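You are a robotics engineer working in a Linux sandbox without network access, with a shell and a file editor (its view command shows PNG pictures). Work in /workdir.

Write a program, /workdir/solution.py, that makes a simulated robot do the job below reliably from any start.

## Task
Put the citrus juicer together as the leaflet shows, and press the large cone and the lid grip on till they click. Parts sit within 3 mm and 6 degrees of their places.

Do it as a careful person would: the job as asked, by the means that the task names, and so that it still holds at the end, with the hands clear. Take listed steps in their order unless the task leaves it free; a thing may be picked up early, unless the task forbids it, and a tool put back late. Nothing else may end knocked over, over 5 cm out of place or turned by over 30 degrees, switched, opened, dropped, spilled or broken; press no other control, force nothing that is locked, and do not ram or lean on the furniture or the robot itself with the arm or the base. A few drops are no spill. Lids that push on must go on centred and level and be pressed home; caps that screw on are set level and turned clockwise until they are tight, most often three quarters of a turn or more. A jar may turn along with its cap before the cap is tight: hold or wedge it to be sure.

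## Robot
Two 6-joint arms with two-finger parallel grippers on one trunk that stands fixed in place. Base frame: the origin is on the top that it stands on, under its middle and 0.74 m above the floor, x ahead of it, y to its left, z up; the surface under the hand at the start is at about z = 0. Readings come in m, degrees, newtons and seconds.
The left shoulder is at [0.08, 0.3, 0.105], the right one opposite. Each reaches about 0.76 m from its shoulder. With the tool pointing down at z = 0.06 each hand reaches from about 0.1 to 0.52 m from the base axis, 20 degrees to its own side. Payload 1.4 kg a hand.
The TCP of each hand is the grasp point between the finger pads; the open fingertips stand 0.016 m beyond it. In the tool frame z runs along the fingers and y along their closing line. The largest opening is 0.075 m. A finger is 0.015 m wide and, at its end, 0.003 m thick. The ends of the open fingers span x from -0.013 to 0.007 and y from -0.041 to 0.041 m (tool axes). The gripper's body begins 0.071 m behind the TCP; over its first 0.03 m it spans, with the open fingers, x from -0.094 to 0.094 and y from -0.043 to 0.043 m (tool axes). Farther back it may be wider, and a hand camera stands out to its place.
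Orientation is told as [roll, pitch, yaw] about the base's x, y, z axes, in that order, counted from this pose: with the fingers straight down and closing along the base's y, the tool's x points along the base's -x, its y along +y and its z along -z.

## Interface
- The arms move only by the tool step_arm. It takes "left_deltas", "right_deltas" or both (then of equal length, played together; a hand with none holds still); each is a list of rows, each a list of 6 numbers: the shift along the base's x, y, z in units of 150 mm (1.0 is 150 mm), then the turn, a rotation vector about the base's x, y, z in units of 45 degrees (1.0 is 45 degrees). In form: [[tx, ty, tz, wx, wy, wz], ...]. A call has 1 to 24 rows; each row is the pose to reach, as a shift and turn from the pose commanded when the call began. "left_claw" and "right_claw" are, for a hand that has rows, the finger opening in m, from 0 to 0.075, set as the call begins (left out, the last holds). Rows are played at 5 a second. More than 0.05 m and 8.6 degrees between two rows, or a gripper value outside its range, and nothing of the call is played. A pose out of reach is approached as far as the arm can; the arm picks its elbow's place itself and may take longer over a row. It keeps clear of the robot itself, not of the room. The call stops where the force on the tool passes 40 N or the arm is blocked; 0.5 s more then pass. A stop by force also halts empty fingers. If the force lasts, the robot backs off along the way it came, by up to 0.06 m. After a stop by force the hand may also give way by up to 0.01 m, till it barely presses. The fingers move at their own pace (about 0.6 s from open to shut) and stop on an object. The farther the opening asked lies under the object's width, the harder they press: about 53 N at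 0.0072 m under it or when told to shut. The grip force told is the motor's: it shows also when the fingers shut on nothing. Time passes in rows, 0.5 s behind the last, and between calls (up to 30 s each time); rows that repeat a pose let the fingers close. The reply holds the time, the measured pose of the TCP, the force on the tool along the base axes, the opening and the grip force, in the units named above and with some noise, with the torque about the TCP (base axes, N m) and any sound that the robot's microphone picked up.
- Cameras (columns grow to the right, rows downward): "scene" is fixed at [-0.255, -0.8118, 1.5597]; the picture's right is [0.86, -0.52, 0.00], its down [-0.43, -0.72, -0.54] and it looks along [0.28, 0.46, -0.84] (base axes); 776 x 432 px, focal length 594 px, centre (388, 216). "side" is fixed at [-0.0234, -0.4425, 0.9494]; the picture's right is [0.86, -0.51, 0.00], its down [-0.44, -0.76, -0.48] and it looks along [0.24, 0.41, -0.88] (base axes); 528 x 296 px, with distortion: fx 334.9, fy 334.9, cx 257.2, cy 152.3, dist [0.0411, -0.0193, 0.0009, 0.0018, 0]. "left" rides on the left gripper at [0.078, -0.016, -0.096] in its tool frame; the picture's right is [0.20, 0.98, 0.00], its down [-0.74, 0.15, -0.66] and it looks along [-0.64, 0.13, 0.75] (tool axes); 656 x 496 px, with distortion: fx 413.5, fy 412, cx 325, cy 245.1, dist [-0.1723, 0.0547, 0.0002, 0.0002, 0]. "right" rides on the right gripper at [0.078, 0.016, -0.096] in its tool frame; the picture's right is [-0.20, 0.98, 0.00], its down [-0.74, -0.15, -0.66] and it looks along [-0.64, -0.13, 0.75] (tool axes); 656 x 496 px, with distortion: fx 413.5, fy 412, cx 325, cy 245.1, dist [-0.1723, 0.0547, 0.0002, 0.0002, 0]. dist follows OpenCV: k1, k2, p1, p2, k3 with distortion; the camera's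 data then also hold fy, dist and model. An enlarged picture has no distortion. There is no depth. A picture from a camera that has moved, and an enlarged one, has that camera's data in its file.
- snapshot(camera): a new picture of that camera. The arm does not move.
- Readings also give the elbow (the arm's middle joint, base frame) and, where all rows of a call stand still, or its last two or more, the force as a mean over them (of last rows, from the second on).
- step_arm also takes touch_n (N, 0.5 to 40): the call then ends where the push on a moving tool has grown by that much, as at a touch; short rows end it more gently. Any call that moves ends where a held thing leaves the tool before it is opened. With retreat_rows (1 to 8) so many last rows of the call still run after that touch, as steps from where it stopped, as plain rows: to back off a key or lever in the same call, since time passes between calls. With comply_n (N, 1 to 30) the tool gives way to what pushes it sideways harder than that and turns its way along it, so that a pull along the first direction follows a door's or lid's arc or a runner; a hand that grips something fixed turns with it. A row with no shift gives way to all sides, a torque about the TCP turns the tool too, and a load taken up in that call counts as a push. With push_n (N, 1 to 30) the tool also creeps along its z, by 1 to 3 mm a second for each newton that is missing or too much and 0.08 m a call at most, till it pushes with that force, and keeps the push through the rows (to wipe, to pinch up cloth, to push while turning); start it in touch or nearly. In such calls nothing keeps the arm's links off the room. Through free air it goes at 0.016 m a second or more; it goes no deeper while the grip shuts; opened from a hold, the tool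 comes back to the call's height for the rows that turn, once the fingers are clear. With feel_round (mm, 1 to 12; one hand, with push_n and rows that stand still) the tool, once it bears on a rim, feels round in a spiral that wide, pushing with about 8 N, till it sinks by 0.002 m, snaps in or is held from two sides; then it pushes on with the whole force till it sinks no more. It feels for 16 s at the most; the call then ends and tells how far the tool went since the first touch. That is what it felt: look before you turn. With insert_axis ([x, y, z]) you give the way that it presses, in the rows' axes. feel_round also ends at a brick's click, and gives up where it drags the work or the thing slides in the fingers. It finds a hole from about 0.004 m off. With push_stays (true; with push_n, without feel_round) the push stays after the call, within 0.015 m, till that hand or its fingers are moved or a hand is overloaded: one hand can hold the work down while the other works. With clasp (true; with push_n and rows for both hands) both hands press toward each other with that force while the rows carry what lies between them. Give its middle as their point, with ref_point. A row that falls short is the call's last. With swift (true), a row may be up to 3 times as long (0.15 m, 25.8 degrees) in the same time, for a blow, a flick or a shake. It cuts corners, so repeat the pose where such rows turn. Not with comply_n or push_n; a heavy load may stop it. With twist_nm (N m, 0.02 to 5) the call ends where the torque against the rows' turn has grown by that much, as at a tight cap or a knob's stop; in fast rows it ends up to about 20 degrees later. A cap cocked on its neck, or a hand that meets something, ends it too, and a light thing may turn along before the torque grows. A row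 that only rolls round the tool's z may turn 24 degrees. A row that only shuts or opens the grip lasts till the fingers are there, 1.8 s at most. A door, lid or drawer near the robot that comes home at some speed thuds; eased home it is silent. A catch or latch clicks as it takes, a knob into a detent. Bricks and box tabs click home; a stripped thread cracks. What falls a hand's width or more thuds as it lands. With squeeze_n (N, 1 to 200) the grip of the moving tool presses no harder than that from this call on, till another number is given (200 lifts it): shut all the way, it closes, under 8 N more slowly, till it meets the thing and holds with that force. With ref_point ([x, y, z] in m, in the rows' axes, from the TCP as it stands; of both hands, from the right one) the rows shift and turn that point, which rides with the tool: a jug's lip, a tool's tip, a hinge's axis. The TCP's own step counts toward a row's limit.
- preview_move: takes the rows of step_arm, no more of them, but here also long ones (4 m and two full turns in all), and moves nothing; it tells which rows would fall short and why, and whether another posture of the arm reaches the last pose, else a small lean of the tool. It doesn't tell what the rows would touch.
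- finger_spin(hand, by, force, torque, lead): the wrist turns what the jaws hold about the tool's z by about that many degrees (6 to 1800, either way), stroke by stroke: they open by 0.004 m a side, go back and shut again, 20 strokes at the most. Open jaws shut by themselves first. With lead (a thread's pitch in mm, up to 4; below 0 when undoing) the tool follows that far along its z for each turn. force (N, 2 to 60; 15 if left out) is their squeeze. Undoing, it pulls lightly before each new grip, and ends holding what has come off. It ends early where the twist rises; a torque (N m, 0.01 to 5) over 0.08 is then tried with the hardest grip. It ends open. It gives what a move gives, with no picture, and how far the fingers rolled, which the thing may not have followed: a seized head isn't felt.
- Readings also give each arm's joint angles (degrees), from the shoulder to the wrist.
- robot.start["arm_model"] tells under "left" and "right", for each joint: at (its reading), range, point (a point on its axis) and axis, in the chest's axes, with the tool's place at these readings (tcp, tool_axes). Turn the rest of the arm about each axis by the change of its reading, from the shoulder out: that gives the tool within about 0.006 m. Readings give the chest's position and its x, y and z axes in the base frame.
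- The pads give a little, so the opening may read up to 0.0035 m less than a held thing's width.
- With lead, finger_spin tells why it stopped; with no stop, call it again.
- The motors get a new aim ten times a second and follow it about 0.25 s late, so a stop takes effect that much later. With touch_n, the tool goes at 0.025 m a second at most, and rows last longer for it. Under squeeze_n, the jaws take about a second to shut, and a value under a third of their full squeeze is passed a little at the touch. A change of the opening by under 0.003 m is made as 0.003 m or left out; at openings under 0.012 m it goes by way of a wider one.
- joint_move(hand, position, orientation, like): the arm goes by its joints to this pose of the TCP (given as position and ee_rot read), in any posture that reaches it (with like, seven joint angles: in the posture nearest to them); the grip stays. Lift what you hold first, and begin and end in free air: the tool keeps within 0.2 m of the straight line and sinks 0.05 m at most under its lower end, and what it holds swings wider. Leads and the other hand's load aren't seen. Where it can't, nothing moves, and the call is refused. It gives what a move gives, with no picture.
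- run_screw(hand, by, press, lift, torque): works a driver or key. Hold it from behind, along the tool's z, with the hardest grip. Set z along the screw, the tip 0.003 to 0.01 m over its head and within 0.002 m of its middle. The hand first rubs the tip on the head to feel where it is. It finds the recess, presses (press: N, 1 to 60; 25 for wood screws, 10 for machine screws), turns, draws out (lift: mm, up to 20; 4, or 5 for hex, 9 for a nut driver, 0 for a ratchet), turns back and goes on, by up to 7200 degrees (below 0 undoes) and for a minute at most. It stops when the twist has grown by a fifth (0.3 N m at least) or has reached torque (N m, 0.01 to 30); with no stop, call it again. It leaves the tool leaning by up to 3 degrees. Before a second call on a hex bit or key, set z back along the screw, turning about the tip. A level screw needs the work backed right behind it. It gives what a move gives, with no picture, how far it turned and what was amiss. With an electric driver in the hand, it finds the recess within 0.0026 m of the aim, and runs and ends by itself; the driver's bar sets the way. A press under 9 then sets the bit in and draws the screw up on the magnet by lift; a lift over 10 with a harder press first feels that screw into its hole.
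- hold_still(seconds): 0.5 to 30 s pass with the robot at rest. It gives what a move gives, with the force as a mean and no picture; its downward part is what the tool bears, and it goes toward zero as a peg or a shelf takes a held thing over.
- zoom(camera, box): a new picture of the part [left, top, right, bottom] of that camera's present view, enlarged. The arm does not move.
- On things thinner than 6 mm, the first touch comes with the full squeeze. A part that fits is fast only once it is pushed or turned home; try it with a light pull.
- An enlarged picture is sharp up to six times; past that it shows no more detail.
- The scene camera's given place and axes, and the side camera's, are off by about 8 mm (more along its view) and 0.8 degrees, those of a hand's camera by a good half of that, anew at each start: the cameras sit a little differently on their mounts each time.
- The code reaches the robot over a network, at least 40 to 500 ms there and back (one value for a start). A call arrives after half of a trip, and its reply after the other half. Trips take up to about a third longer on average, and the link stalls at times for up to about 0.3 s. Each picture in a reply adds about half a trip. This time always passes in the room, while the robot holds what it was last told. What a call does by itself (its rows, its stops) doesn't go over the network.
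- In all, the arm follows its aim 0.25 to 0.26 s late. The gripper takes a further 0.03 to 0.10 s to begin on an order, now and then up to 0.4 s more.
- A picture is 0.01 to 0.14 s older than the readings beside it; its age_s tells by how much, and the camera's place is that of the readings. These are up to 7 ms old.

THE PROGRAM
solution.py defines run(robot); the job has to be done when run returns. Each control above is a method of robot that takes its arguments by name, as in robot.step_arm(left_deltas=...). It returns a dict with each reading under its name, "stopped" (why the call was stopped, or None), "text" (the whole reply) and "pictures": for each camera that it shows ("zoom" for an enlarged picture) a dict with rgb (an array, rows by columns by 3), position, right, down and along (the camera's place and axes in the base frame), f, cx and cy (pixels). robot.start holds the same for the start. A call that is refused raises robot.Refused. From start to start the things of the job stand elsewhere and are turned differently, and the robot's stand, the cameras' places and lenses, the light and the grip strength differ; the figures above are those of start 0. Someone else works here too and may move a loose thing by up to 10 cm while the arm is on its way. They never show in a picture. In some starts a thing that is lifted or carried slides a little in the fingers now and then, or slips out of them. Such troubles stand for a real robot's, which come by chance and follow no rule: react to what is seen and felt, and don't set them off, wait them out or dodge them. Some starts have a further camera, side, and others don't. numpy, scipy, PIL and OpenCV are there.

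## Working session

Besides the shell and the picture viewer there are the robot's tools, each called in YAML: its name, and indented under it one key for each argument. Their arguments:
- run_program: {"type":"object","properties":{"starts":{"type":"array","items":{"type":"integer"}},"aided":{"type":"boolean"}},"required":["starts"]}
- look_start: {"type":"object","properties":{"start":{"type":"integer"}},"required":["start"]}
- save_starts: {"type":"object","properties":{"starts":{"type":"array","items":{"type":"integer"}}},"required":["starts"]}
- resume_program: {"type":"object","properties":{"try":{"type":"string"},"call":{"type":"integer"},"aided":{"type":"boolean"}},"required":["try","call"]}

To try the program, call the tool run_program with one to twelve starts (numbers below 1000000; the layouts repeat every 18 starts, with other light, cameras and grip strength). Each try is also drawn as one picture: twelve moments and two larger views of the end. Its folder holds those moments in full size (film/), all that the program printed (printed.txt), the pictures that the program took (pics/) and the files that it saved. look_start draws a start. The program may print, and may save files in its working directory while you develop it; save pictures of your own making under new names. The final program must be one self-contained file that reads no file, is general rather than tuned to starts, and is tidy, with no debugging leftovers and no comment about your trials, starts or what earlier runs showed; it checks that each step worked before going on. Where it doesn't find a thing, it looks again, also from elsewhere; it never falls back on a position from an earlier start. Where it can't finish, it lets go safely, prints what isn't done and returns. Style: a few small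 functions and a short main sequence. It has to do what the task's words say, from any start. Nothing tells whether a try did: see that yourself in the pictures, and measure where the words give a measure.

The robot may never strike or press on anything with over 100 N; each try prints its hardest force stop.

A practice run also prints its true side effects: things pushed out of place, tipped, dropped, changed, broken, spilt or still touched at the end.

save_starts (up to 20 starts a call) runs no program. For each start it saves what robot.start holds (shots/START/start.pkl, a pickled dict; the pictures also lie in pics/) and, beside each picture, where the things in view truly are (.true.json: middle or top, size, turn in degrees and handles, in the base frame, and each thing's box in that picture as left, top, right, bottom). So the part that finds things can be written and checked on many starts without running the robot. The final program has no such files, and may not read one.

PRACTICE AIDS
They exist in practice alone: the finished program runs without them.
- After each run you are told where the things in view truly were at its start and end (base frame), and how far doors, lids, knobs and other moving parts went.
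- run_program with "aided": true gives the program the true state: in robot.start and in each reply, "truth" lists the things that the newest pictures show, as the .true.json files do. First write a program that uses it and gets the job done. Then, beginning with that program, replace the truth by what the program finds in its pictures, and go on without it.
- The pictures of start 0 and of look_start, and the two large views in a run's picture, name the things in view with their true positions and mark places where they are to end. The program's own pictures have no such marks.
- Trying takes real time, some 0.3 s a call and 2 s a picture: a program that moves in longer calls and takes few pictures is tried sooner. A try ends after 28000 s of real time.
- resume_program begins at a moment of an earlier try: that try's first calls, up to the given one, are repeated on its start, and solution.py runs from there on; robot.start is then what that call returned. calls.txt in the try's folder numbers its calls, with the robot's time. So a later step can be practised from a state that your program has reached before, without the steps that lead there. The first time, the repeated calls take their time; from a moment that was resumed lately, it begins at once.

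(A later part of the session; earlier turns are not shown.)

```bash
cd /workdir && ls && wc -l src/* && cat src/a_geometry.py src/b_*.py
```

```text
cal.pkl
dev.py
devfoot.py
e1.py
e2.py
e3.py
e4.py
e5.py
finger.pkl
finger2.pkl
kin.py
lg.sh
mk.sh
mont.py
pics
runs
shapes0.py
shots
show.py
solution.py
src
start0
t1.py
t10.py
t2.py
t3.py
t4.py
t5.py
t6.py
t7.py
t8.py
t9.py
u.py
v
vis.py
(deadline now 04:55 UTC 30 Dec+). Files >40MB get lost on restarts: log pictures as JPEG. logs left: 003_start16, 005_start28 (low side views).
Design: watcher arm camera + holder camera both fit stack & held part; joint-space friction (deadband) compensation needed.
vis.py: Shape/View/fit (edge fit, works; 0.05 s). u.py helpers (pics(run), mont, dots). shapes0.py initial outlines. t1.py overlay test.
FK(arm_model) == readings within rounding. Joint deadband (cmd-q after move, deg): j1 .35, j2 .9, j3 .9, j4 .7, j5 .85, j6 .65; creeps with time. Read camera pose off by 4-6 deg.
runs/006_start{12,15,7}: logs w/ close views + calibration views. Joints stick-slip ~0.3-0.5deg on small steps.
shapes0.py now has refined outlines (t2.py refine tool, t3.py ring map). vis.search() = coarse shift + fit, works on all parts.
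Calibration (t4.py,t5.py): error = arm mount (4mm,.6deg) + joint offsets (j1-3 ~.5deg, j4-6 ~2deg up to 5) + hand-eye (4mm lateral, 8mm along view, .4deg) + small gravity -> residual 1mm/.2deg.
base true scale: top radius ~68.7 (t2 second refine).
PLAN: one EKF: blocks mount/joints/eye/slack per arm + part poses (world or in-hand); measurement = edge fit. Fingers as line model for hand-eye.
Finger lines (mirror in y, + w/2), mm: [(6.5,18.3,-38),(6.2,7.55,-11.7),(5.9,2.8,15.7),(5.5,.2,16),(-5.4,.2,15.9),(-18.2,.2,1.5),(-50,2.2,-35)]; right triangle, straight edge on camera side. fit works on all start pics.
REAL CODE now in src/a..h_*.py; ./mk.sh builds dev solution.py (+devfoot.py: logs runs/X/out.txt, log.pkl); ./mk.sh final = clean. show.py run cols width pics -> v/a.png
  201 src/a_geometry.py
   61 src/b_parts.py
  146 src/c_vision.py
   80 src/d_belief.py
  249 src/e_arm.py
  185 src/f_plan.py
   48 src/g_search.py
  112 src/h_job.py
 1082 total
"""Put the citrus juicer together with two arms.

Every part is found by fitting its outline to the pictures of the hand cameras. One Kalman filter
holds the parts' poses and the errors of the arms' readings. One arm carries each part to the
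juicer while the other watches from the side; the part is lined up by both cameras, lowered by
touch, and checked before the next one is fetched.
"""
import itertools
from collections import namedtuple

import cv2
import numpy as np
from numpy.linalg import inv, norm
from scipy.linalg import block_diag
from scipy.spatial import ConvexHull
from scipy.spatial.transform import Rotation

X, Y, Z = np.eye(3)
DEG = np.pi / 180
RANDOM = np.random.default_rng(0)


class Setback(Exception):
    """A step did not work out."""


# ---------------------------------------------------------------- geometry

def unit(v):
    return v / np.maximum(norm(v, axis=-1, keepdims=True), 1e-12)


def skew(v):
    return np.cross(np.eye(3), np.asarray(v)[..., None, :])


def pose(turn=(0, 0, 0), shift=(0, 0, 0)):
    """4 x 4 poses from rotation vectors and shifts."""
    turn, shift = np.broadcast_arrays(np.asarray(turn, float), shift)
    k, angle = skew(unit(turn)), norm(turn, axis=-1)[..., None, None]
    at = np.zeros(turn.shape[:-1] + (4, 4))
    at[..., :3, :3] = np.eye(3) + np.sin(angle) * k + (1 - np.cos(angle)) * k @ k
    at[..., :3, 3], at[..., 3, 3] = shift, 1
    return at


def framed(axes, origin):
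    """The pose with these three axes."""
    return pose(Rotation.from_matrix(np.transpose(axes)).as_rotvec(), origin)


def raised(at, height):
    return pose(shift=np.multiply.outer(height, Z)) @ at


def apply(at, points):
    return points @ at[:3, :3].T + at[:3, 3]


def change(before, after):
    """Shifts and rotation vectors that lead from poses to poses."""
    turn = after[..., :3, :3] @ before[..., :3, :3].swapaxes(-1, -2)
    turn = Rotation.from_matrix(turn.reshape(-1, 3, 3)).as_rotvec().reshape(turn.shape[:-1])
    return np.concatenate([after[..., :3, 3] - before[..., :3, 3], turn], -1)


def changed(at, step, centre=None):
    """The pose after shifts and turns about a point, by default its origin."""
    centre = at[:3, 3] if centre is None else centre
    return pose(step[..., 3:], centre + step[..., :3]) @ pose(shift=-centre) @ at


def adjoint(at):
    """Maps a small shift and turn in a frame's own axes to the world's axes and origin."""
    turn = at[:3, :3]
    return np.block([[turn, skew(at[:3, 3]) @ turn], [np.zeros((3, 3)), turn]])


def angle_between(a, b):
    return np.arctan2(norm(np.cross(a, b)), a @ b)


def turn_between(a, b):
    return unit(np.cross(a, b)) * angle_between(a, b)


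def pointing(bearing, tilt):
    """Tool poses whose fingers lean by tilt from straight down toward a bearing."""
    return pose(np.multiply.outer(bearing, Z)) @ pose(np.multiply.outer(np.pi - tilt, Y))


def grid(*values):
    """All combinations of the values, one array for each."""
    return [a.ravel() for a in np.meshgrid(*values, indexing='ij')]


class Solid:
    """The convex hull of some corners."""

    def __init__(self, corners):
        hull = ConvexHull(corners)
        self.corners, self.planes = corners[hull.vertices], np.unique(hull.equations.round(6), axis=0)
        shares = np.array([(i, j, 4 - i - j) for i in range(5) for j in range(5 - i)]) / 4
        self.skin = np.unique((shares @ corners[hull.simplices]).reshape(-1, 3).round(4), axis=0)

    def gaps(self, points):
        return (points @ self.planes[:, :3].T + self.planes[:, 3]).max(-1)

    def hides(self, points, eye):
        near, far = (p @ self.planes[:, :3].T + self.planes[:, 3] - .001 for p in (points, eye))
        cut = near / np.where(near == far, 1e-9, near - far)
        enter = np.where(near > 0, np.where(far < 0, cut, 2), 0).max(-1)
        return enter < np.where((far > 0) & (near <= 0), cut, 1).min(-1)


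def box(*spans):
    return Solid(np.column_stack(grid(*spans)) / 1000)


class Shape:
    """A solid of revolution. outline: (radius, height, weight of that ring as an edge) in mm, from
    the bottom outward, up and inward again. lines: further edges, as (weight, chain of points).
    sure: the least share of its edges that a picture of it shows. tube: its lines are this thick."""

    def __init__(self, outline, lines=(), sure=.5, clear=False, smooth=True, tube=0):
        outline = np.array(outline, float)
        self.rz, self.weights = outline[:, :2] / 1000, outline[:, 2]
        self.sure, self.clear, self.smooth, self.tube, self.keyed = sure, clear, smooth, tube / 1000, bool(lines)
        self.radius, self.height = self.rz.max(0)
        self.size = max(self.radius, self.height / 2)
        self.normals = unit(np.diff(self.rz, axis=0)[:, ::-1] * [1, -1])
        chains = [(weight, np.array(chain) / 1000) for weight, chain in lines]
        self.lines = [(weight, a, b) for weight, chain in chains for a, b in zip(chain, chain[1:])]
        self.skin = self.surface()
        ways = np.vstack([self.ring(1, z, 12, 0)[:, :3] for z in (-3, 0, 3)])
        self.hull = Solid(self.skin[(self.skin @ ways.T).argmax(0)])

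    def surface(self):
        """Points all over the shape."""
        rz = np.vstack([np.linspace(a, b, int(norm(b - a) / .008) + 2)[:-1]
                        for a, b in zip(self.rz, self.rz[1:])])
        rings = [self.ring(r, z, int(r * 700) + 6, 0)[:, :3] for r, z in rz]
        lines = [np.linspace(a, b, 5) + way * self.tube / 2 for _, a, b in self.lines for way in (X, Y, Z, -Y, -Z)]
        return np.vstack(lines if self.tube else rings + lines[::5])

    @staticmethod
    def ring(r, z, count, weight):
        a = np.linspace(0, 2 * np.pi, count, endpoint=False)
        c, s, one = np.cos(a), np.sin(a), np.ones(count)
        return np.c_[r * c, r * s, z * one, -s, c, 0 * one, weight * one]

    def edges(self, eye):
        """Points, directions and weights of the edges for an eye, all in the shape's frame."""
        gap = self.size / 14
        found = [self.ring(r, z, int(np.clip(2 * np.pi * r / gap, 30, 80)), weight)
                 for (r, z), weight in zip(self.rz, self.weights) if weight]
        for weight, a, b in self.straight_edges(eye):
            count = max(int(norm(b - a) / gap + .8), 2)
            along = (np.arange(count)[:, None] + .5) / count
            found.append(np.c_[a + along * (b - a), np.tile(np.r_[unit(b - a), weight], (count, 1))])
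        found = np.vstack(found)
        if not self.clear:
            found = found[~self.hides(found[:, :3], eye)]
        return found[:, :3], found[:, 3:6], found[:, 6]

    def straight_edges(self, eye):
        """Its lines, and those along which its outer faces turn away from the eye."""
        if self.tube:
            return [(weight, *(np.array([a, b]) + side * self.tube * unit(np.cross(b - a, eye - a))))
                    for weight, a, b in self.lines for side in (.5, -.5)]
        lines = list(self.lines)
        for a, b, (nr, nz) in zip(self.rz, self.rz[1:], self.normals):
            c = (nr * a[0] - nz * (eye[2] - a[1])) / max(nr * np.hypot(*eye[:2]), 1e-9)
            if self.smooth and nr > .1 and abs(c) < 1:
                for t in np.arctan2(eye[1], eye[0]) + np.array([1, -1]) * np.arccos(c):
                    lines.append((1, *(np.array([r * np.cos(t), r * np.sin(t), z]) for r, z in (a, b))))
        return lines

    def hides(self, points, eye):
        """Which of the points lie behind the solid."""
        ray = unit(eye - points)
        p = points + ray * .0012 + unit(points * [1, 1, 0]) * 5e-5
        (r0, z0), (r1, z1) = self.rz[:-1].T, self.rz[1:].T
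        z1 = np.where(z1 == z0, z0 + 1e-6, z1)
        slope = (r1 - r0) / (z1 - z0)
        r, dr = r0 + slope * (p[:, 2:] - z0), slope * ray[:, 2:]
        a = (ray[:, :2] ** 2).sum(1)[:, None] - dr * dr
        b = (ray[:, :2] * p[:, :2]).sum(1)[:, None] - r * dr
        c = (p[:, :2] ** 2).sum(1)[:, None] - r * r
        hidden = np.zeros(len(p), bool)
        with np.errstate(invalid='ignore', divide='ignore'):
            for sign in (1, -1):
                t = (-b + sign * np.sqrt(b * b - a * c)) / a
                z = p[:, 2:] + t * ray[:, 2:]
                hidden |= ((t > 0) & ((z - z0) * (z - z1) <= 0)).any(1)
        return hidden

    def middle(self, at):
        return apply(at, Z * self.height / 2)


# ---------------------------------------------------------------- the parts and the hand (mm)

def hexagon(across, z):
    corners = np.arange(30, 391, 60) * DEG
    return np.c_[np.cos(corners), np.sin(corners), np.ones(7)] * [across / 3 ** .5, across / 3 ** .5, z]


BASE = Shape([(0, 0, 0), (73, 0, 0), (73.6, 3, 1), (74.4, 10, 1), (75, 19, 0), (68.7, 55.3, 1),
              (12.7, 55.3, 1), (12.7, 73.4, 0), (11.5, 75, .5), (0, 75, 0)])
SOCKET = Shape([(0, 0, 0), (12.7, 0, 1), (12.7, 18.1, .3), (11.5, 19.7, .5), (0, 19.7, 0)],
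               lines=[(2, hexagon(13, 19.7))])
SHAFT = Shape([(0, 0, 0), (6, 3, 0), (6, 105, 0), (4, 108, 0), (0, 108, 0)], smooth=False,
              lines=[(1, pair) for pair in zip(hexagon(12, 3)[:6], hexagon(12, 105))]
              + [(1, hexagon(8, 108)), (1, hexagon(12, 105))])
HOLDER = Shape([(0, 0, 0), (10.5, 0, 1), (10.5, 25, 1), (7.5, 25, 0), (7.5, 0, 0)])
JUG = Shape([(14.4, 0, .3), (66.1, 0, 1), (76.5, 84.5, 1), (74.1, 84.5, 1), (63.6, 3.8, 1),
             (17.2, 3.8, .5), (17.2, 53.6, 1), (14.4, 53.6, .5)], sure=.35, clear=True)
HANDLE = Shape([(0, 0, 0), (60, 84, 0)], clear=True, tube=11,
               lines=[(1, [(77, 0, 71), (98, 0, 71), (108, 0, 60), (103, 0, 32), (92, 0, 23), (71, 0, 23)])])
COLLAR = Shape([(0, 0, 0), (22.5, 0, 1), (22.5, 12.8, 1), (7.85, 12.8, 1), (7.85, 8.3, 1)])
STRAINER = Shape([(7.6, 0, 0), (61.4, 0, 1), (72, 14, 0), (72, 20.4, 0), (79.5, 20.4, 1), (79.5, 40, 1),
                  (76.5, 40, 1), (76.5, 26.4, .5), (68.9, 25, 0), (68.9, 13, .5), (59, 2.8, 0),
                  (7.6, 2.8, 1), (7.6, 0, 0)])
DISC = Shape([(0, 0, 0), (54, 0, 1), (54, 2.4, 1), (16, 2.6, .5), (16, 16.5, 1), (7.7, 16.5, 1), (7.7, 0, 0)])
SMALL_CONE = Shape([(0, 0, 0), (27.5, 0, 1), (27.5, 2.5, 1), (21.5, 2.5, .3), (21.4, 11.5, 0), (19, 24.4, 0),
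                    (10.7, 39.6, 0), (3.3, 46.2, 0), (0, 46.2, 0)])
LARGE_CONE = Shape([(0, 0, 0), (29.5, 0, 1), (29.5, 11.2, .3), (25.8, 27.7, 0), (15.5, 47.3, 0),
                    (2.8, 58.4, 0), (0, 58.4, 0)])
LID = Shape([(80.5, 0, 0), (83.5, .3, 1), (83.5, 10.1, 1), (76.4, 12.9, .5), (66.2, 40.5, .5), (40, 57.6, .5),
             (15.1, 58.5, 0), (15.1, 60.8, 1), (6.7, 60.8, .5), (6.7, 74, 1), (0, 74, 0)], sure=.4, clear=True)
GRIP = Shape([(0, 0, 0), (12.1, 0, 1), (12.1, 7, 0), (13.2, 7, .5), (16.6, 11.7, 1), (16.6, 21.8, 1),
              (0, 21.8, 0)])

# pinch: radius, height and width of the place where it is held. host: the part that it goes onto.
# entry, seat: heights of its foot over the base's foot where it meets its host and where it ends.
Design = namedtuple('Design', 'name shape pinch host entry seat click')
STEPS = [Design('drive shaft', SHAFT, (0, .085, .012), 'socket', .075, .055, False),
         Design('jug', JUG, (0, .043, .0344), 'drive shaft', .163, .0553, False),
         Design('collar', COLLAR, (0, .009, .045), 'drive shaft', .163, .103, False),
         Design('strainer', STRAINER, (.078, .035, .003), 'drive shaft', .163, .1194, False),
         Design('pulp disc', DISC, (0, .0116, .032), 'drive shaft', .163, .1222, False),
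         Design('small cone', SMALL_CONE, (0, .0115, .043), 'drive shaft', .163, .1387, False),
         Design('large cone', LARGE_CONE, (0, .009, .059), 'small cone', .185, .1412, True),
         Design('lid', LID, (0, .07, .0134), 'strainer', .2, .153, False),
         Design('lid grip', GRIP, (0, .017, .0332), 'lid', .227, .214, True)]

FINGER_EDGE = np.array([(6.5, 18.3, -38), (6.2, 7.55, -11.7), (5.9, 2.8, 15.7), (5.5, .2, 16), (-5.4, .2, 15.9),
                        (-18.2, .2, 1.5), (-50, 2.2, -35)])
OPEN_FINGERS = Shape([(0, -20, 0), (20, 0, 0)], clear=True, smooth=False,
                     lines=[(1, (FINGER_EDGE + [0, 37.5, 0]) * [1, side, 1]) for side in (1, -1)])
FINGER = np.array([(6, 0, 16), (6, 3, 16), (-6, 0, 16), (-6, 3, 16), (9, 26, -52), (-50, 15, -38),
                   (9, 0, -71), (9, 27, -71), (-82, 0, -71), (-82, 27, -71)]) / 1000
FINGERS = [Solid(FINGER * [1, side, 1]) for side in (1, -1)]
HAND = [box((-94, 10), (-50, 50), (-101, -66)), box((-80, -8), (-35, 35), (-140, -100)),
        box((-125, 0), (-50, 50), (-280, -135))]
CAMERA = box((-15, 15), (-15, 15), (-22, 6))
POST = Shape([(0, 0, 0), (50, 0, 0), (30, 100, 0), (30, 500, 0)])
PAD = .011
WIDEST = .075
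```

```bash
cd /workdir && cat src/c_*.py src/d_*.py src/e_*.py
```

```text
# ---------------------------------------------------------------- fitting shapes to pictures

class View:
    """A pinhole camera, the things that may stand in its way, and perhaps its picture."""

    def __init__(self, at, f, centre, size, rgb=None):
        self.at, self.f, self.centre, self.size, self.rgb = at, f, np.array(centre), np.array(size), rgb
        self.blockers = []
        if rgb is not None:
            self.smooth = cv2.GaussianBlur(rgb.astype(np.float32), (0, 0), 1.)

    def project(self, points):
        local = apply(inv(self.at), points)
        return self.centre + self.f * local[..., :2] / np.maximum(local[..., 2:], .001)

    def ray(self, uv):
        """The step toward a pixel for one unit of depth."""
        return self.at[:3, :3] @ np.r_[(uv - self.centre) / self.f, 1]

    def depth(self, point):
        return (point - self.at[:3, 3]) @ self.at[:3, 2]

    def shows(self, points):
        uv = self.project(points)
        free = ((uv >= 3) & (uv < self.size - 4)).all(1)
        for solid, at in self.blockers:
            back = inv(at)
            free[free] = ~solid.hides(apply(back, points[free]), apply(back, self.at[:3, 3]))
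        return free

    def sample(self, uv):
        return cv2.remap(self.smooth, uv.astype(np.float32), None, cv2.INTER_LINEAR,
                         borderMode=cv2.BORDER_REPLICATE)

    def edges(self, shape, at):
        """The edges of a shape that the view shows: pixels, normals, weights, and how far each
        moves along its normal for a shift and a turn of the shape about its middle."""
        points, ways, weights = shape.edges(apply(inv(at), self.at[:3, 3]))
        points, ways = apply(at, points), ways @ at[:3, :3].T
        free = self.shows(points)
        points, ways, weights = points[free], ways[free], weights[free]
        uv = self.project(points)
        tangent = (self.project(points + 1e-5 * ways) - uv) / 1e-5
        normal = unit(tangent[:, ::-1] * [1, -1])
        pull = np.stack([((self.project(points + 1e-5 * e) - uv) * normal).sum(1) / 1e-5 for e in (X, Y, Z)], 1)
        weights = weights * np.minimum(1, 2 * norm(tangent, axis=1) / norm(pull, axis=1))
        return uv, normal, weights, np.c_[pull, np.cross(points - shape.middle(at), pull)]


def edge_peaks(view, uv, normal, reach, count):
    """Offsets along the normals and strengths (0 to 1) of the picture's edges near each pixel."""
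    offsets = np.arange(-reach - 2, reach + 3.)
    tangent = normal[:, ::-1] * [1, -1]
    line = uv[:, None] + offsets[:, None] * normal[:, None]
    strips = np.stack([view.sample(line + k * tangent[:, None]) for k in (-3, -1, 1, 3)])
    level = np.sqrt(strips.mean((0, 3))[:, 1:-1] + 20) / 12
    rise = norm((strips[:, :, 2:] - strips[:, :, :-2]).mean(0), axis=2) / 2 / level
    drift = norm((strips[2:] - strips[:2]).mean(0)[:, 1:-1], axis=2) / 4 / level
    left, mid, right = rise[:, :-2], rise[:, 1:-1], rise[:, 2:]
    peak = (mid >= left) & (mid > right) & (mid > 2 * drift[:, 1:-1])
    where = offsets[2:-2] + .5 * (left - right) / np.minimum(left - 2 * mid + right, -1e-6)
    strength = peak * (mid ** 2 / (mid ** 2 + 4) + .02 * np.log1p(mid)) / 1.08
    best = np.argsort(-strength, axis=1)[:, :count]
    return np.take_along_axis(where, best, 1), np.take_along_axis(strength, best, 1)


def agreement(moves, where, strength, width):
    """For trial moves of the edge points: the support by the best edge of the picture, and its offset."""
    support = strength * np.exp(-.5 * ((where - moves[..., None]) / width) ** 2)
    best = support.argmax(-1)[..., None]
    return support.max(-1), np.take_along_axis(np.broadcast_to(where, support.shape), best, -1)[..., 0]


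Fit = namedtuple('Fit', 'score at cov')


def fit(view, shape, guess, doubt):
    """Fit a shape's edges to a view, from a guess with this covariance of shift and turn.
    The score is the share of the edges that were found."""
    root = np.linalg.cholesky(doubt)
    at, done, fine = guess, np.zeros(6), max(.8, view.f / 2500)
    for trials, scale in ((120, 1), (40, .3), (1, 0), (1, 0)):
        uv, normal, weight, pull = view.edges(shape, at)
        if weight.sum() < 10:
            return Fit(0, guess, doubt)
        pull = pull @ root
        play = np.percentile(norm(pull, axis=1), 80) * scale
        where, strength = edge_peaks(view, uv, normal, int(np.clip(2.5 * play, 4, 90)), 8 if scale else 3)
        steps = RANDOM.normal(size=(trials, 6)) * scale * (np.arange(trials) > 0)[:, None]
        for width in np.geomspace(max(play / 3, 1.5 * fine), fine, 7):
            support, offset = agreement(steps @ pull.T, where, strength, width)
            w = support * weight / (3 * width) ** 2
            info = (w[:, None] * pull.T) @ pull + np.eye(6)
            steps = np.linalg.solve(info, ((w * offset) @ pull - done)[..., None])[..., 0]
        score = agreement(steps @ pull.T, where, strength, 1.3 * fine)[0] @ weight / weight.sum()
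        best = np.argmax(score - .004 * ((steps + done) ** 2).sum(1))
        at, done = changed(at, root @ steps[best], shape.middle(at)), done + steps[best]
    return Fit(score[best], at, root @ inv(info[best]) @ root.T)


def edge_maps(view, scale):
    """For twelve directions, where the picture, shrunk by scale, has an edge across that direction."""
    small = cv2.resize(view.smooth, None, fx=scale, fy=scale, interpolation=cv2.INTER_AREA)
    gx, gy = (cv2.Sobel(small, cv2.CV_32F, i, 1 - i) / 8 for i in (1, 0))
    total = (gx * gx + gy * gy).sum(2)
    strength = total / (total + (small.mean(2) + 20) / 16)
    shares = (((gx * np.cos(a) + gy * np.sin(a)) ** 2).sum(2) / (total + 1e-6) for a in np.arange(12) * 15 * DEG)
    return np.array([cv2.GaussianBlur(cv2.dilate(np.float32(share ** 8 * strength), np.ones((2, 2))), (0, 0), 1.)
                     for share in shares])


def direction_bins(normal):
    return np.round(np.arctan2(normal[..., 1], normal[..., 0]) / (15 * DEG)).astype(int) % 12


def likely_shifts(view, shape, guess, reach):
    """Three poses, shifted across the view by up to reach, at which the shape's edges match best."""
    uv, normal, weight, _ = view.edges(shape, guess)
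    middle = shape.middle(guess)
    depth = view.depth(middle)
    if len(uv) < 12 or depth < .05:
        return []
    scale = min(1., 45 * depth / (view.f * shape.size))
    pad = int(reach * view.f / depth * scale) + 2
    maps = np.pad(edge_maps(view, scale), [(0, 0)] + [(pad + 1, pad + 1)] * 2, constant_values=.1)
    score = np.zeros((2 * pad + 1, 2 * pad + 1), np.float32)
    for (u, v), k, w in zip((uv * scale + 1).astype(int), direction_bins(normal), weight):
        score += w * maps[k, v:v + 2 * pad + 1, u:u + 2 * pad + 1]
    poses = []
    for _ in range(3):
        spot = cv2.minMaxLoc(score)[3]
        cv2.circle(score, spot, 6, 0, -1)
        ray = view.ray(view.project(middle) + (np.array(spot) - pad) / scale)
        poses.append(pose(shift=view.at[:3, 3] + ray * depth - middle) @ guess)
    return poses


def loose(shift, turn):
    """Covariance of a pose that is known this well."""
    return np.diag(np.r_[[shift] * 3, [turn] * 3] ** 2)


def best_fit(fits):
    return max(fits, key=lambda found: found.score)


# ---------------------------------------------------------------- what is known

class Belief:
    """A Kalman filter over the errors of all poses. An owner's sway is the Jacobian of its pose."""

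    def __init__(self):
        self.cov, self.owners = np.zeros((0, 0)), []

    def enrol(self, owner, spread):
        owner.slots = len(self.cov) + np.arange(len(spread))
        self.cov = block_diag(self.cov, np.diag(np.square(spread)))
        self.owners.append(owner)

    def widen(self, slots, spread, keep=1.):
        self.cov[slots] *= keep
        self.cov[:, slots] *= keep
        self.cov[slots, slots] += np.square(spread)

    def surprise(self, jacobian, miss, noise):
        return miss @ np.linalg.solve(jacobian @ self.cov @ jacobian.T + noise, miss)

    def update(self, jacobian, miss, noise):
        total = jacobian @ self.cov @ jacobian.T + noise
        gain = np.linalg.solve(total, jacobian @ self.cov).T
        self.cov -= gain @ total @ gain.T
        self.cov = (self.cov + self.cov.T) / 2
        for owner in self.owners:
            owner.correct(gain[owner.slots] @ miss)


class Part:
    """A shape whose pose is known relative to its carrier: an arm, a part, or None for the table."""

    def __init__(self, belief, name, shape, design=None, carrier=None, local=None):
        self.belief, self.name, self.shape, self.design = belief, name, shape, design
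        self.carrier, self.local = carrier, local
        belief.enrol(self, np.full(6, 2e-4))

    @property
    def known(self):
        return self.local is not None and (not isinstance(self.carrier, Part) or self.carrier.known)

    def place(self):
        return self.carrier.place() @ self.local if self.carrier else self.local

    def middle(self):
        return self.shape.middle(self.place())

    def sway(self):
        sway = self.carrier.sway() if self.carrier else np.zeros((6, len(self.belief.cov)))
        sway[:, self.slots] += adjoint(self.place())
        return sway

    def correct(self, step):
        if self.local is not None:
            self.local = self.local @ pose(step[3:], step[:3])

    def put(self, at):
        self.local = inv(self.carrier.place()) @ at if self.carrier else at

    def unsettle(self, shift, turn, keep=1.):
        self.belief.widen(self.slots, [shift] * 3 + [turn] * 3, keep)

    def hand_to(self, carrier):
        """From now on it moves with another carrier."""
        at, before = self.place(), self.sway()
        self.carrier = carrier
        self.put(at)
        transfer = np.eye(len(self.belief.cov))
        transfer[self.slots] += adjoint(inv(at)) @ (before - self.sway())
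        self.belief.cov = transfer @ self.belief.cov @ transfer.T

    def stands_at(self, height):
        """Tell the belief that it stands upright at this height."""
        at = self.place()
        jacobian = (adjoint(pose(shift=-at[:3, 3])) @ self.sway())[2:5]
        miss = np.r_[height - at[2, 3], turn_between(at[:3, 2], Z)[:2]]
        self.belief.update(jacobian, miss, np.diag([3e-4, .001, .001]) ** 2)


# ---------------------------------------------------------------- the arms

JOINTS = [0, 1, 3, 4, 5, 6]
FRICTION = np.array([.35, .9, .9, .7, .85, .65]) * DEG
SLACK = np.array([.12, .12, .15, .25, .25, .25]) * DEG
ELBOW_STRAIGHT = 20 * DEG


def camera_pose(picture):
    return framed([picture[axis] for axis in ('right', 'down', 'along')], picture['position'])


class Chain:
    """The kinematics of an arm as its readings have them."""

    def __init__(self, start, side):
        model, chest = start['arm_model'][side], framed(start['chest axes'], start['chest position'])
        self.zero, self.limits = np.radians(model['at'])[JOINTS], np.radians(model['range'])[JOINTS]
        self.limits[2, 0] = ELBOW_STRAIGHT
        self.points = apply(chest, np.array(model['point'])[JOINTS])
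        self.axes = unit(np.array(model['axis'])[JOINTS]) @ chest[:3, :3].T
        self.tool = chest @ framed(model['tool_axes'], model['tcp'])
        self.screws = np.zeros((6, 4, 4))
        self.screws[:, :3, :3], self.screws[:, :3, 3] = skew(self.axes), np.cross(self.points, self.axes)

    def forward(self, joints):
        """Tool poses, joint axes and joint places."""
        angles = (joints - self.zero)[..., None, None]
        links = np.eye(4) + np.sin(angles) * self.screws + (1 - np.cos(angles)) * (self.screws @ self.screws)
        for i in range(1, 6):
            links[..., i, :, :] = links[..., i - 1, :, :] @ links[..., i, :, :]
        axes, points = ((links[..., :3, :3] @ v[..., None])[..., 0] for v in (self.axes, self.points))
        return links[..., 5, :, :] @ self.tool, axes, points + links[..., :3, 3]

    def solve(self, goals, seed=None):
        """Joint angles for tool poses, and how far they are from their limits (-1: out of reach)."""
        joints = np.tile(self.zero if seed is None else seed, goals.shape[:-2] + (1,))
        if seed is None:
            wrist = goals[..., :3, 3] - .16 * goals[..., :3, 2] - self.points[0]
            joints[..., 0] = np.arctan2(wrist[..., 1], wrist[..., 0]) * self.axes[0, 2]
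        for _ in range(16):
            at, axes, points = self.forward(joints)
            miss = change(at, goals) * [1, 1, 1, .2, .2, .2]
            if abs(miss).max() < 2e-5:
                break
            pull = np.concatenate([np.cross(axes, at[..., None, :3, 3] - points), .2 * axes], -1)
            step = np.linalg.solve(pull @ pull.swapaxes(-1, -2) + 1e-5 * np.eye(6), pull @ miss[..., None])[..., 0]
            step /= np.maximum(1, 2 * abs(step).max(-1, keepdims=True))
            joints = np.clip(joints + step, *self.limits.T)
        room = np.minimum(joints - self.limits[:, 0], self.limits[:, 1] - joints).min(-1)
        return joints, np.where(norm(miss, axis=-1) < .001, room, -1)


class Arm:
    """An arm with its hand camera. Its true pose is its reading with the errors of its stand and
    its joints, which the belief estimates along with the camera's place on the hand."""

    def __init__(self, cell, side):
        start = cell.robot.start
        self.cell, self.side, self.chain = cell, side, Chain(start, side)
        self.shoulder = self.chain.points[0]
        self.stand, self.offsets, self.slack, self.lead = np.eye(4), np.zeros(6), np.zeros(6), np.zeros(6)
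        self.joints, self.load, self.lens = self.chain.zero, None, start['pictures'][side]
        cell.belief.enrol(self, np.r_[[.004] * 3, [.01] * 3, [.012] * 3, [.04] * 3, SLACK,
                                      .0045, .0045, .007, [.008] * 3])
        self.read(start)
        self.eye = self.eye_as_read = inv(self.place()) @ camera_pose(self.lens)
        self.fingers = Part(cell.belief, 'fingers', OPEN_FINGERS, carrier=self, local=np.eye(4))

    def read(self, reply):
        turn = Rotation.from_euler('xyz', reply[self.side + '_ee_rot'], degrees=True).as_rotvec()
        at = pose(turn, reply[self.side + '_position']) @ pointing(0, 0)
        self.note(at, np.radians(reply[self.side + '_joint angles'])[JOINTS])
        self.opening = reply[self.side + '_grip_width']

    def note(self, at, joints):
        """Take in a new reading of the tool's pose. The joints' slack changes as they move."""
        joints = self.chain.solve(at, joints)[0]
        keep = np.exp(-max(norm(joints - self.joints) - .002, 0) / .4)
        self.cell.belief.widen(self.slots[12:18], SLACK * np.sqrt(1 - keep ** 2), keep)
        self.joints, self.slack = joints, self.slack * keep

    def posture(self, joints):
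        """True tool pose, joint axes and joint places for these readings."""
        at, axes, points = self.chain.forward(joints + self.offsets + self.slack)
        return self.stand @ at, axes @ self.stand[:3, :3].T, apply(self.stand, points)

    def place(self):
        return self.posture(self.joints)[0]

    def solve(self, goals, near=False):
        """Readings that bring the tool truly to these poses, and their room to the limits."""
        error = self.offsets + self.slack
        joints, room = self.chain.solve(inv(self.stand) @ goals, self.joints + error if near else None)
        return joints - error, room - abs(error[2])

    def sway(self):
        _, axes, points = self.posture(self.joints)
        turns = np.c_[np.cross(points, axes), axes].T
        sway = np.zeros((6, len(self.cell.belief.cov)))
        sway[:, self.slots[:18]] = np.hstack([adjoint(pose(shift=self.shoulder)), turns, turns])
        return sway

    def correct(self, step):
        self.stand = changed(self.stand, step[:6], self.shoulder)
        self.offsets, self.slack = self.offsets + step[6:12], self.slack + step[12:18]
        self.eye = self.eye @ pose(step[21:], step[18:21])

    def bearing(self, point):
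        return np.arctan2(*(point - self.shoulder)[1::-1])

    def solids(self, opening):
        """Fingers, hand and camera, each with its pose in the tool's frame."""
        fingers = [(finger, pose(shift=Y * side * opening / 2)) for finger, side in zip(FINGERS, (1, -1))]
        return fingers + [(solid, np.eye(4)) for solid in HAND] + [(CAMERA, self.eye)]

    # Moving

    def play(self, path, opening=None, **options):
        """Follow a path of readings, each joint aimed past it by what its friction holds back.
        Tells why the arm stopped, if it did."""
        aims = [self.joints + self.lead]
        for step, joints in zip(np.diff([self.joints, *path], axis=0), path):
            self.lead = np.clip(self.lead + 12 * step, -FRICTION, FRICTION)
            aims.append(joints + self.lead)
        aims = self.chain.forward(np.array(aims))[0]
        if opening is not None:
            options[self.side + '_claw'] = float(np.clip(opening, 0, WIDEST))
        for first in range(0, len(path), 24):
            rows = change(aims[first], aims[first + 1:first + 25]) / np.repeat([.15, 45 * DEG], 3)
            reply = self.cell.call('step_arm', **{self.side + '_deltas': rows.tolist()}, **options)
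            if reply['stopped']:
                return reply['stopped']
        return None

    def glide(self, goal, stride=.012, **options):
        """Move the tool in a straight line."""
        step = change(self.place(), goal)
        count = int(max(norm(step[:3]) / stride, norm(step[3:]) / (3 * DEG))) + 2
        path, room = self.solve(changed(self.place(), np.outer(np.arange(1, count + 1) / count, step)), near=True)
        if room[-1] < -.5:
            raise Setback('a pose is out of reach')
        return self.play(path, **options)

    def settle(self, goal, within, **options):
        """Glide to a pose and correct what the joints' friction leaves."""
        for _ in range(4):
            miss = change(self.place(), goal)
            if norm(miss[:3]) < within and norm(miss[3:]) < DEG:
                break
            stop = self.glide(goal, **options)
            if stop:
                return stop
        return None

    def grip(self, opening):
        return self.play([self.joints] * 5, opening)

    # Seeing

    def view(self, tool, opening):
        """What the camera would see from a tool pose."""
        size = np.array(self.lens['rgb'].shape[1::-1])
        view = View(tool @ self.eye, .87 * self.lens['f'], size / 2, size)
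        view.blockers = [(solid, tool @ at) for solid, at in self.solids(opening)[:3]]
        return view

    def picture(self, points=None):
        """A picture without distortion, enlarged to these points."""
        size = np.array(self.lens['rgb'].shape[1::-1])
        low, high = np.zeros(2), size
        if points is not None:
            local = apply(inv(self.place() @ self.eye), points)
            ray = np.clip(local[:, :2] / np.maximum(local[:, 2:], .01), -1, 1)
            r2, (k1, k2) = (ray ** 2).sum(1, keepdims=True), self.lens['dist'][:2]
            uv = ray * (1 + k1 * r2 + k2 * r2 ** 2) * self.lens['f'] + [self.lens['cx'], self.lens['cy']]
            half = size / 2 * np.clip((np.ptp(uv, axis=0) / size).max(), 1 / 6, 1)
            centre = np.clip((uv.min(0) + uv.max(0)) / 2, half, size - half)
            low, high = centre - half, centre + half
        shot = self.cell.call('zoom', camera=self.side, box=[int(v) for v in (*low, *high)])['pictures']['zoom']
        self.note(camera_pose(shot) @ inv(self.eye_as_read), self.joints)
        return View(self.place() @ self.eye, shot['f'], (shot['cx'] - .5, shot['cy'] - .5),
                    shot['rgb'].shape[1::-1], shot['rgb'])

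    def aim(self, view, part):
        """Bring a view's pose and blockers up to date for a look at a part."""
        view.at = self.place() @ self.eye
        view.blockers = [] if part is self.fingers else \
            self.view(self.place(), self.opening).blockers + self.cell.blockers(self, part)

    def jacobian(self, part):
        """How the errors shift and turn a part as this camera sees it."""
        sway = part.sway() - self.sway()
        sway[:, self.slots[18:]] -= adjoint(self.place() @ self.eye)
        return adjoint(pose(shift=-part.middle())) @ sway

    def doubt(self, part):
        jacobian = self.jacobian(part)
        return jacobian @ self.cell.belief.cov @ jacobian.T

    def surround(self, part, margin):
        """Points around all the room that a part may take up."""
        margin += 2.5 * np.sqrt(np.diag(self.doubt(part))[:3].max())
        ways = np.vstack([np.eye(3), -np.eye(3)]) * margin
        return (apply(part.place(), part.shape.hull.corners)[:, None] + ways).reshape(-1, 3)

    def look(self, part, reach=0.):
        """Measure a part in a close picture; if it is not where expected, seek it within reach."""
        return self.measure(self.picture(self.surround(part, .004 + reach / 2)), part, reach)

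    def measure(self, view, part, reach=0.):
        self.aim(view, part)
        shape, guess, doubt = part.shape, part.place(), 3 * self.doubt(part) + loose(.001, DEG)
        spread = np.sqrt(np.diag(doubt)[:3].max())
        found = fit(view, shape, guess, doubt)
        if spread > .008 or (reach and found.score < shape.sure + .15):
            guesses = likely_shifts(view, shape, guess, max(reach, 2 * spread))
            found = best_fit([found] + [fit(view, shape, at, loose(.006, 6 * DEG)) for at in guesses])
        return self.absorb(part, found)

    def absorb(self, part, found):
        """Let a fit correct the belief, if it is good enough to be the part."""
        if found.score < part.shape.sure:
            return False
        middle = part.shape.middle(found.at)
        miss = np.r_[middle - part.middle(), change(part.place(), found.at)[3:]]
        ray = middle - (self.place() @ self.eye)[:3, 3]
        noise = found.cov + loose(2.5e-4, .4 * DEG) + block_diag(np.outer(ray, ray) * .007 ** 2, np.zeros((3, 3)))
        if not part.shape.keyed:
            noise[3:, 3:] += np.outer(found.at[:3, 2], found.at[:3, 2])
        if self.cell.belief.surprise(self.jacobian(part), miss, noise) > 20:
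            part.unsettle(norm(miss[:3]), norm(miss[3:]))
        self.cell.belief.update(self.jacobian(part), miss, noise)
        return True

    def find_turn(self, part, period):
        """Find how a part is turned about its axis."""
        view = self.picture(self.surround(part, .004))
        self.aim(view, part)
        doubt, axis = 3 * self.doubt(part) + loose(.001, DEG), part.place()[:3, 2]
        doubt[3:, 3:] += np.outer(axis, axis) * (5 * DEG) ** 2
        found = best_fit(fit(view, part.shape, part.place() @ pose(Z * turn), doubt)
                         for turn in np.arange(0, period, 10 * DEG))
        if found.score >= part.shape.sure:
            part.local = part.local @ pose(Z * change(np.eye(4), inv(part.place()) @ found.at)[5])
            self.cell.belief.widen(part.slots[5:], .2, 0)
        return self.absorb(part, found)
```

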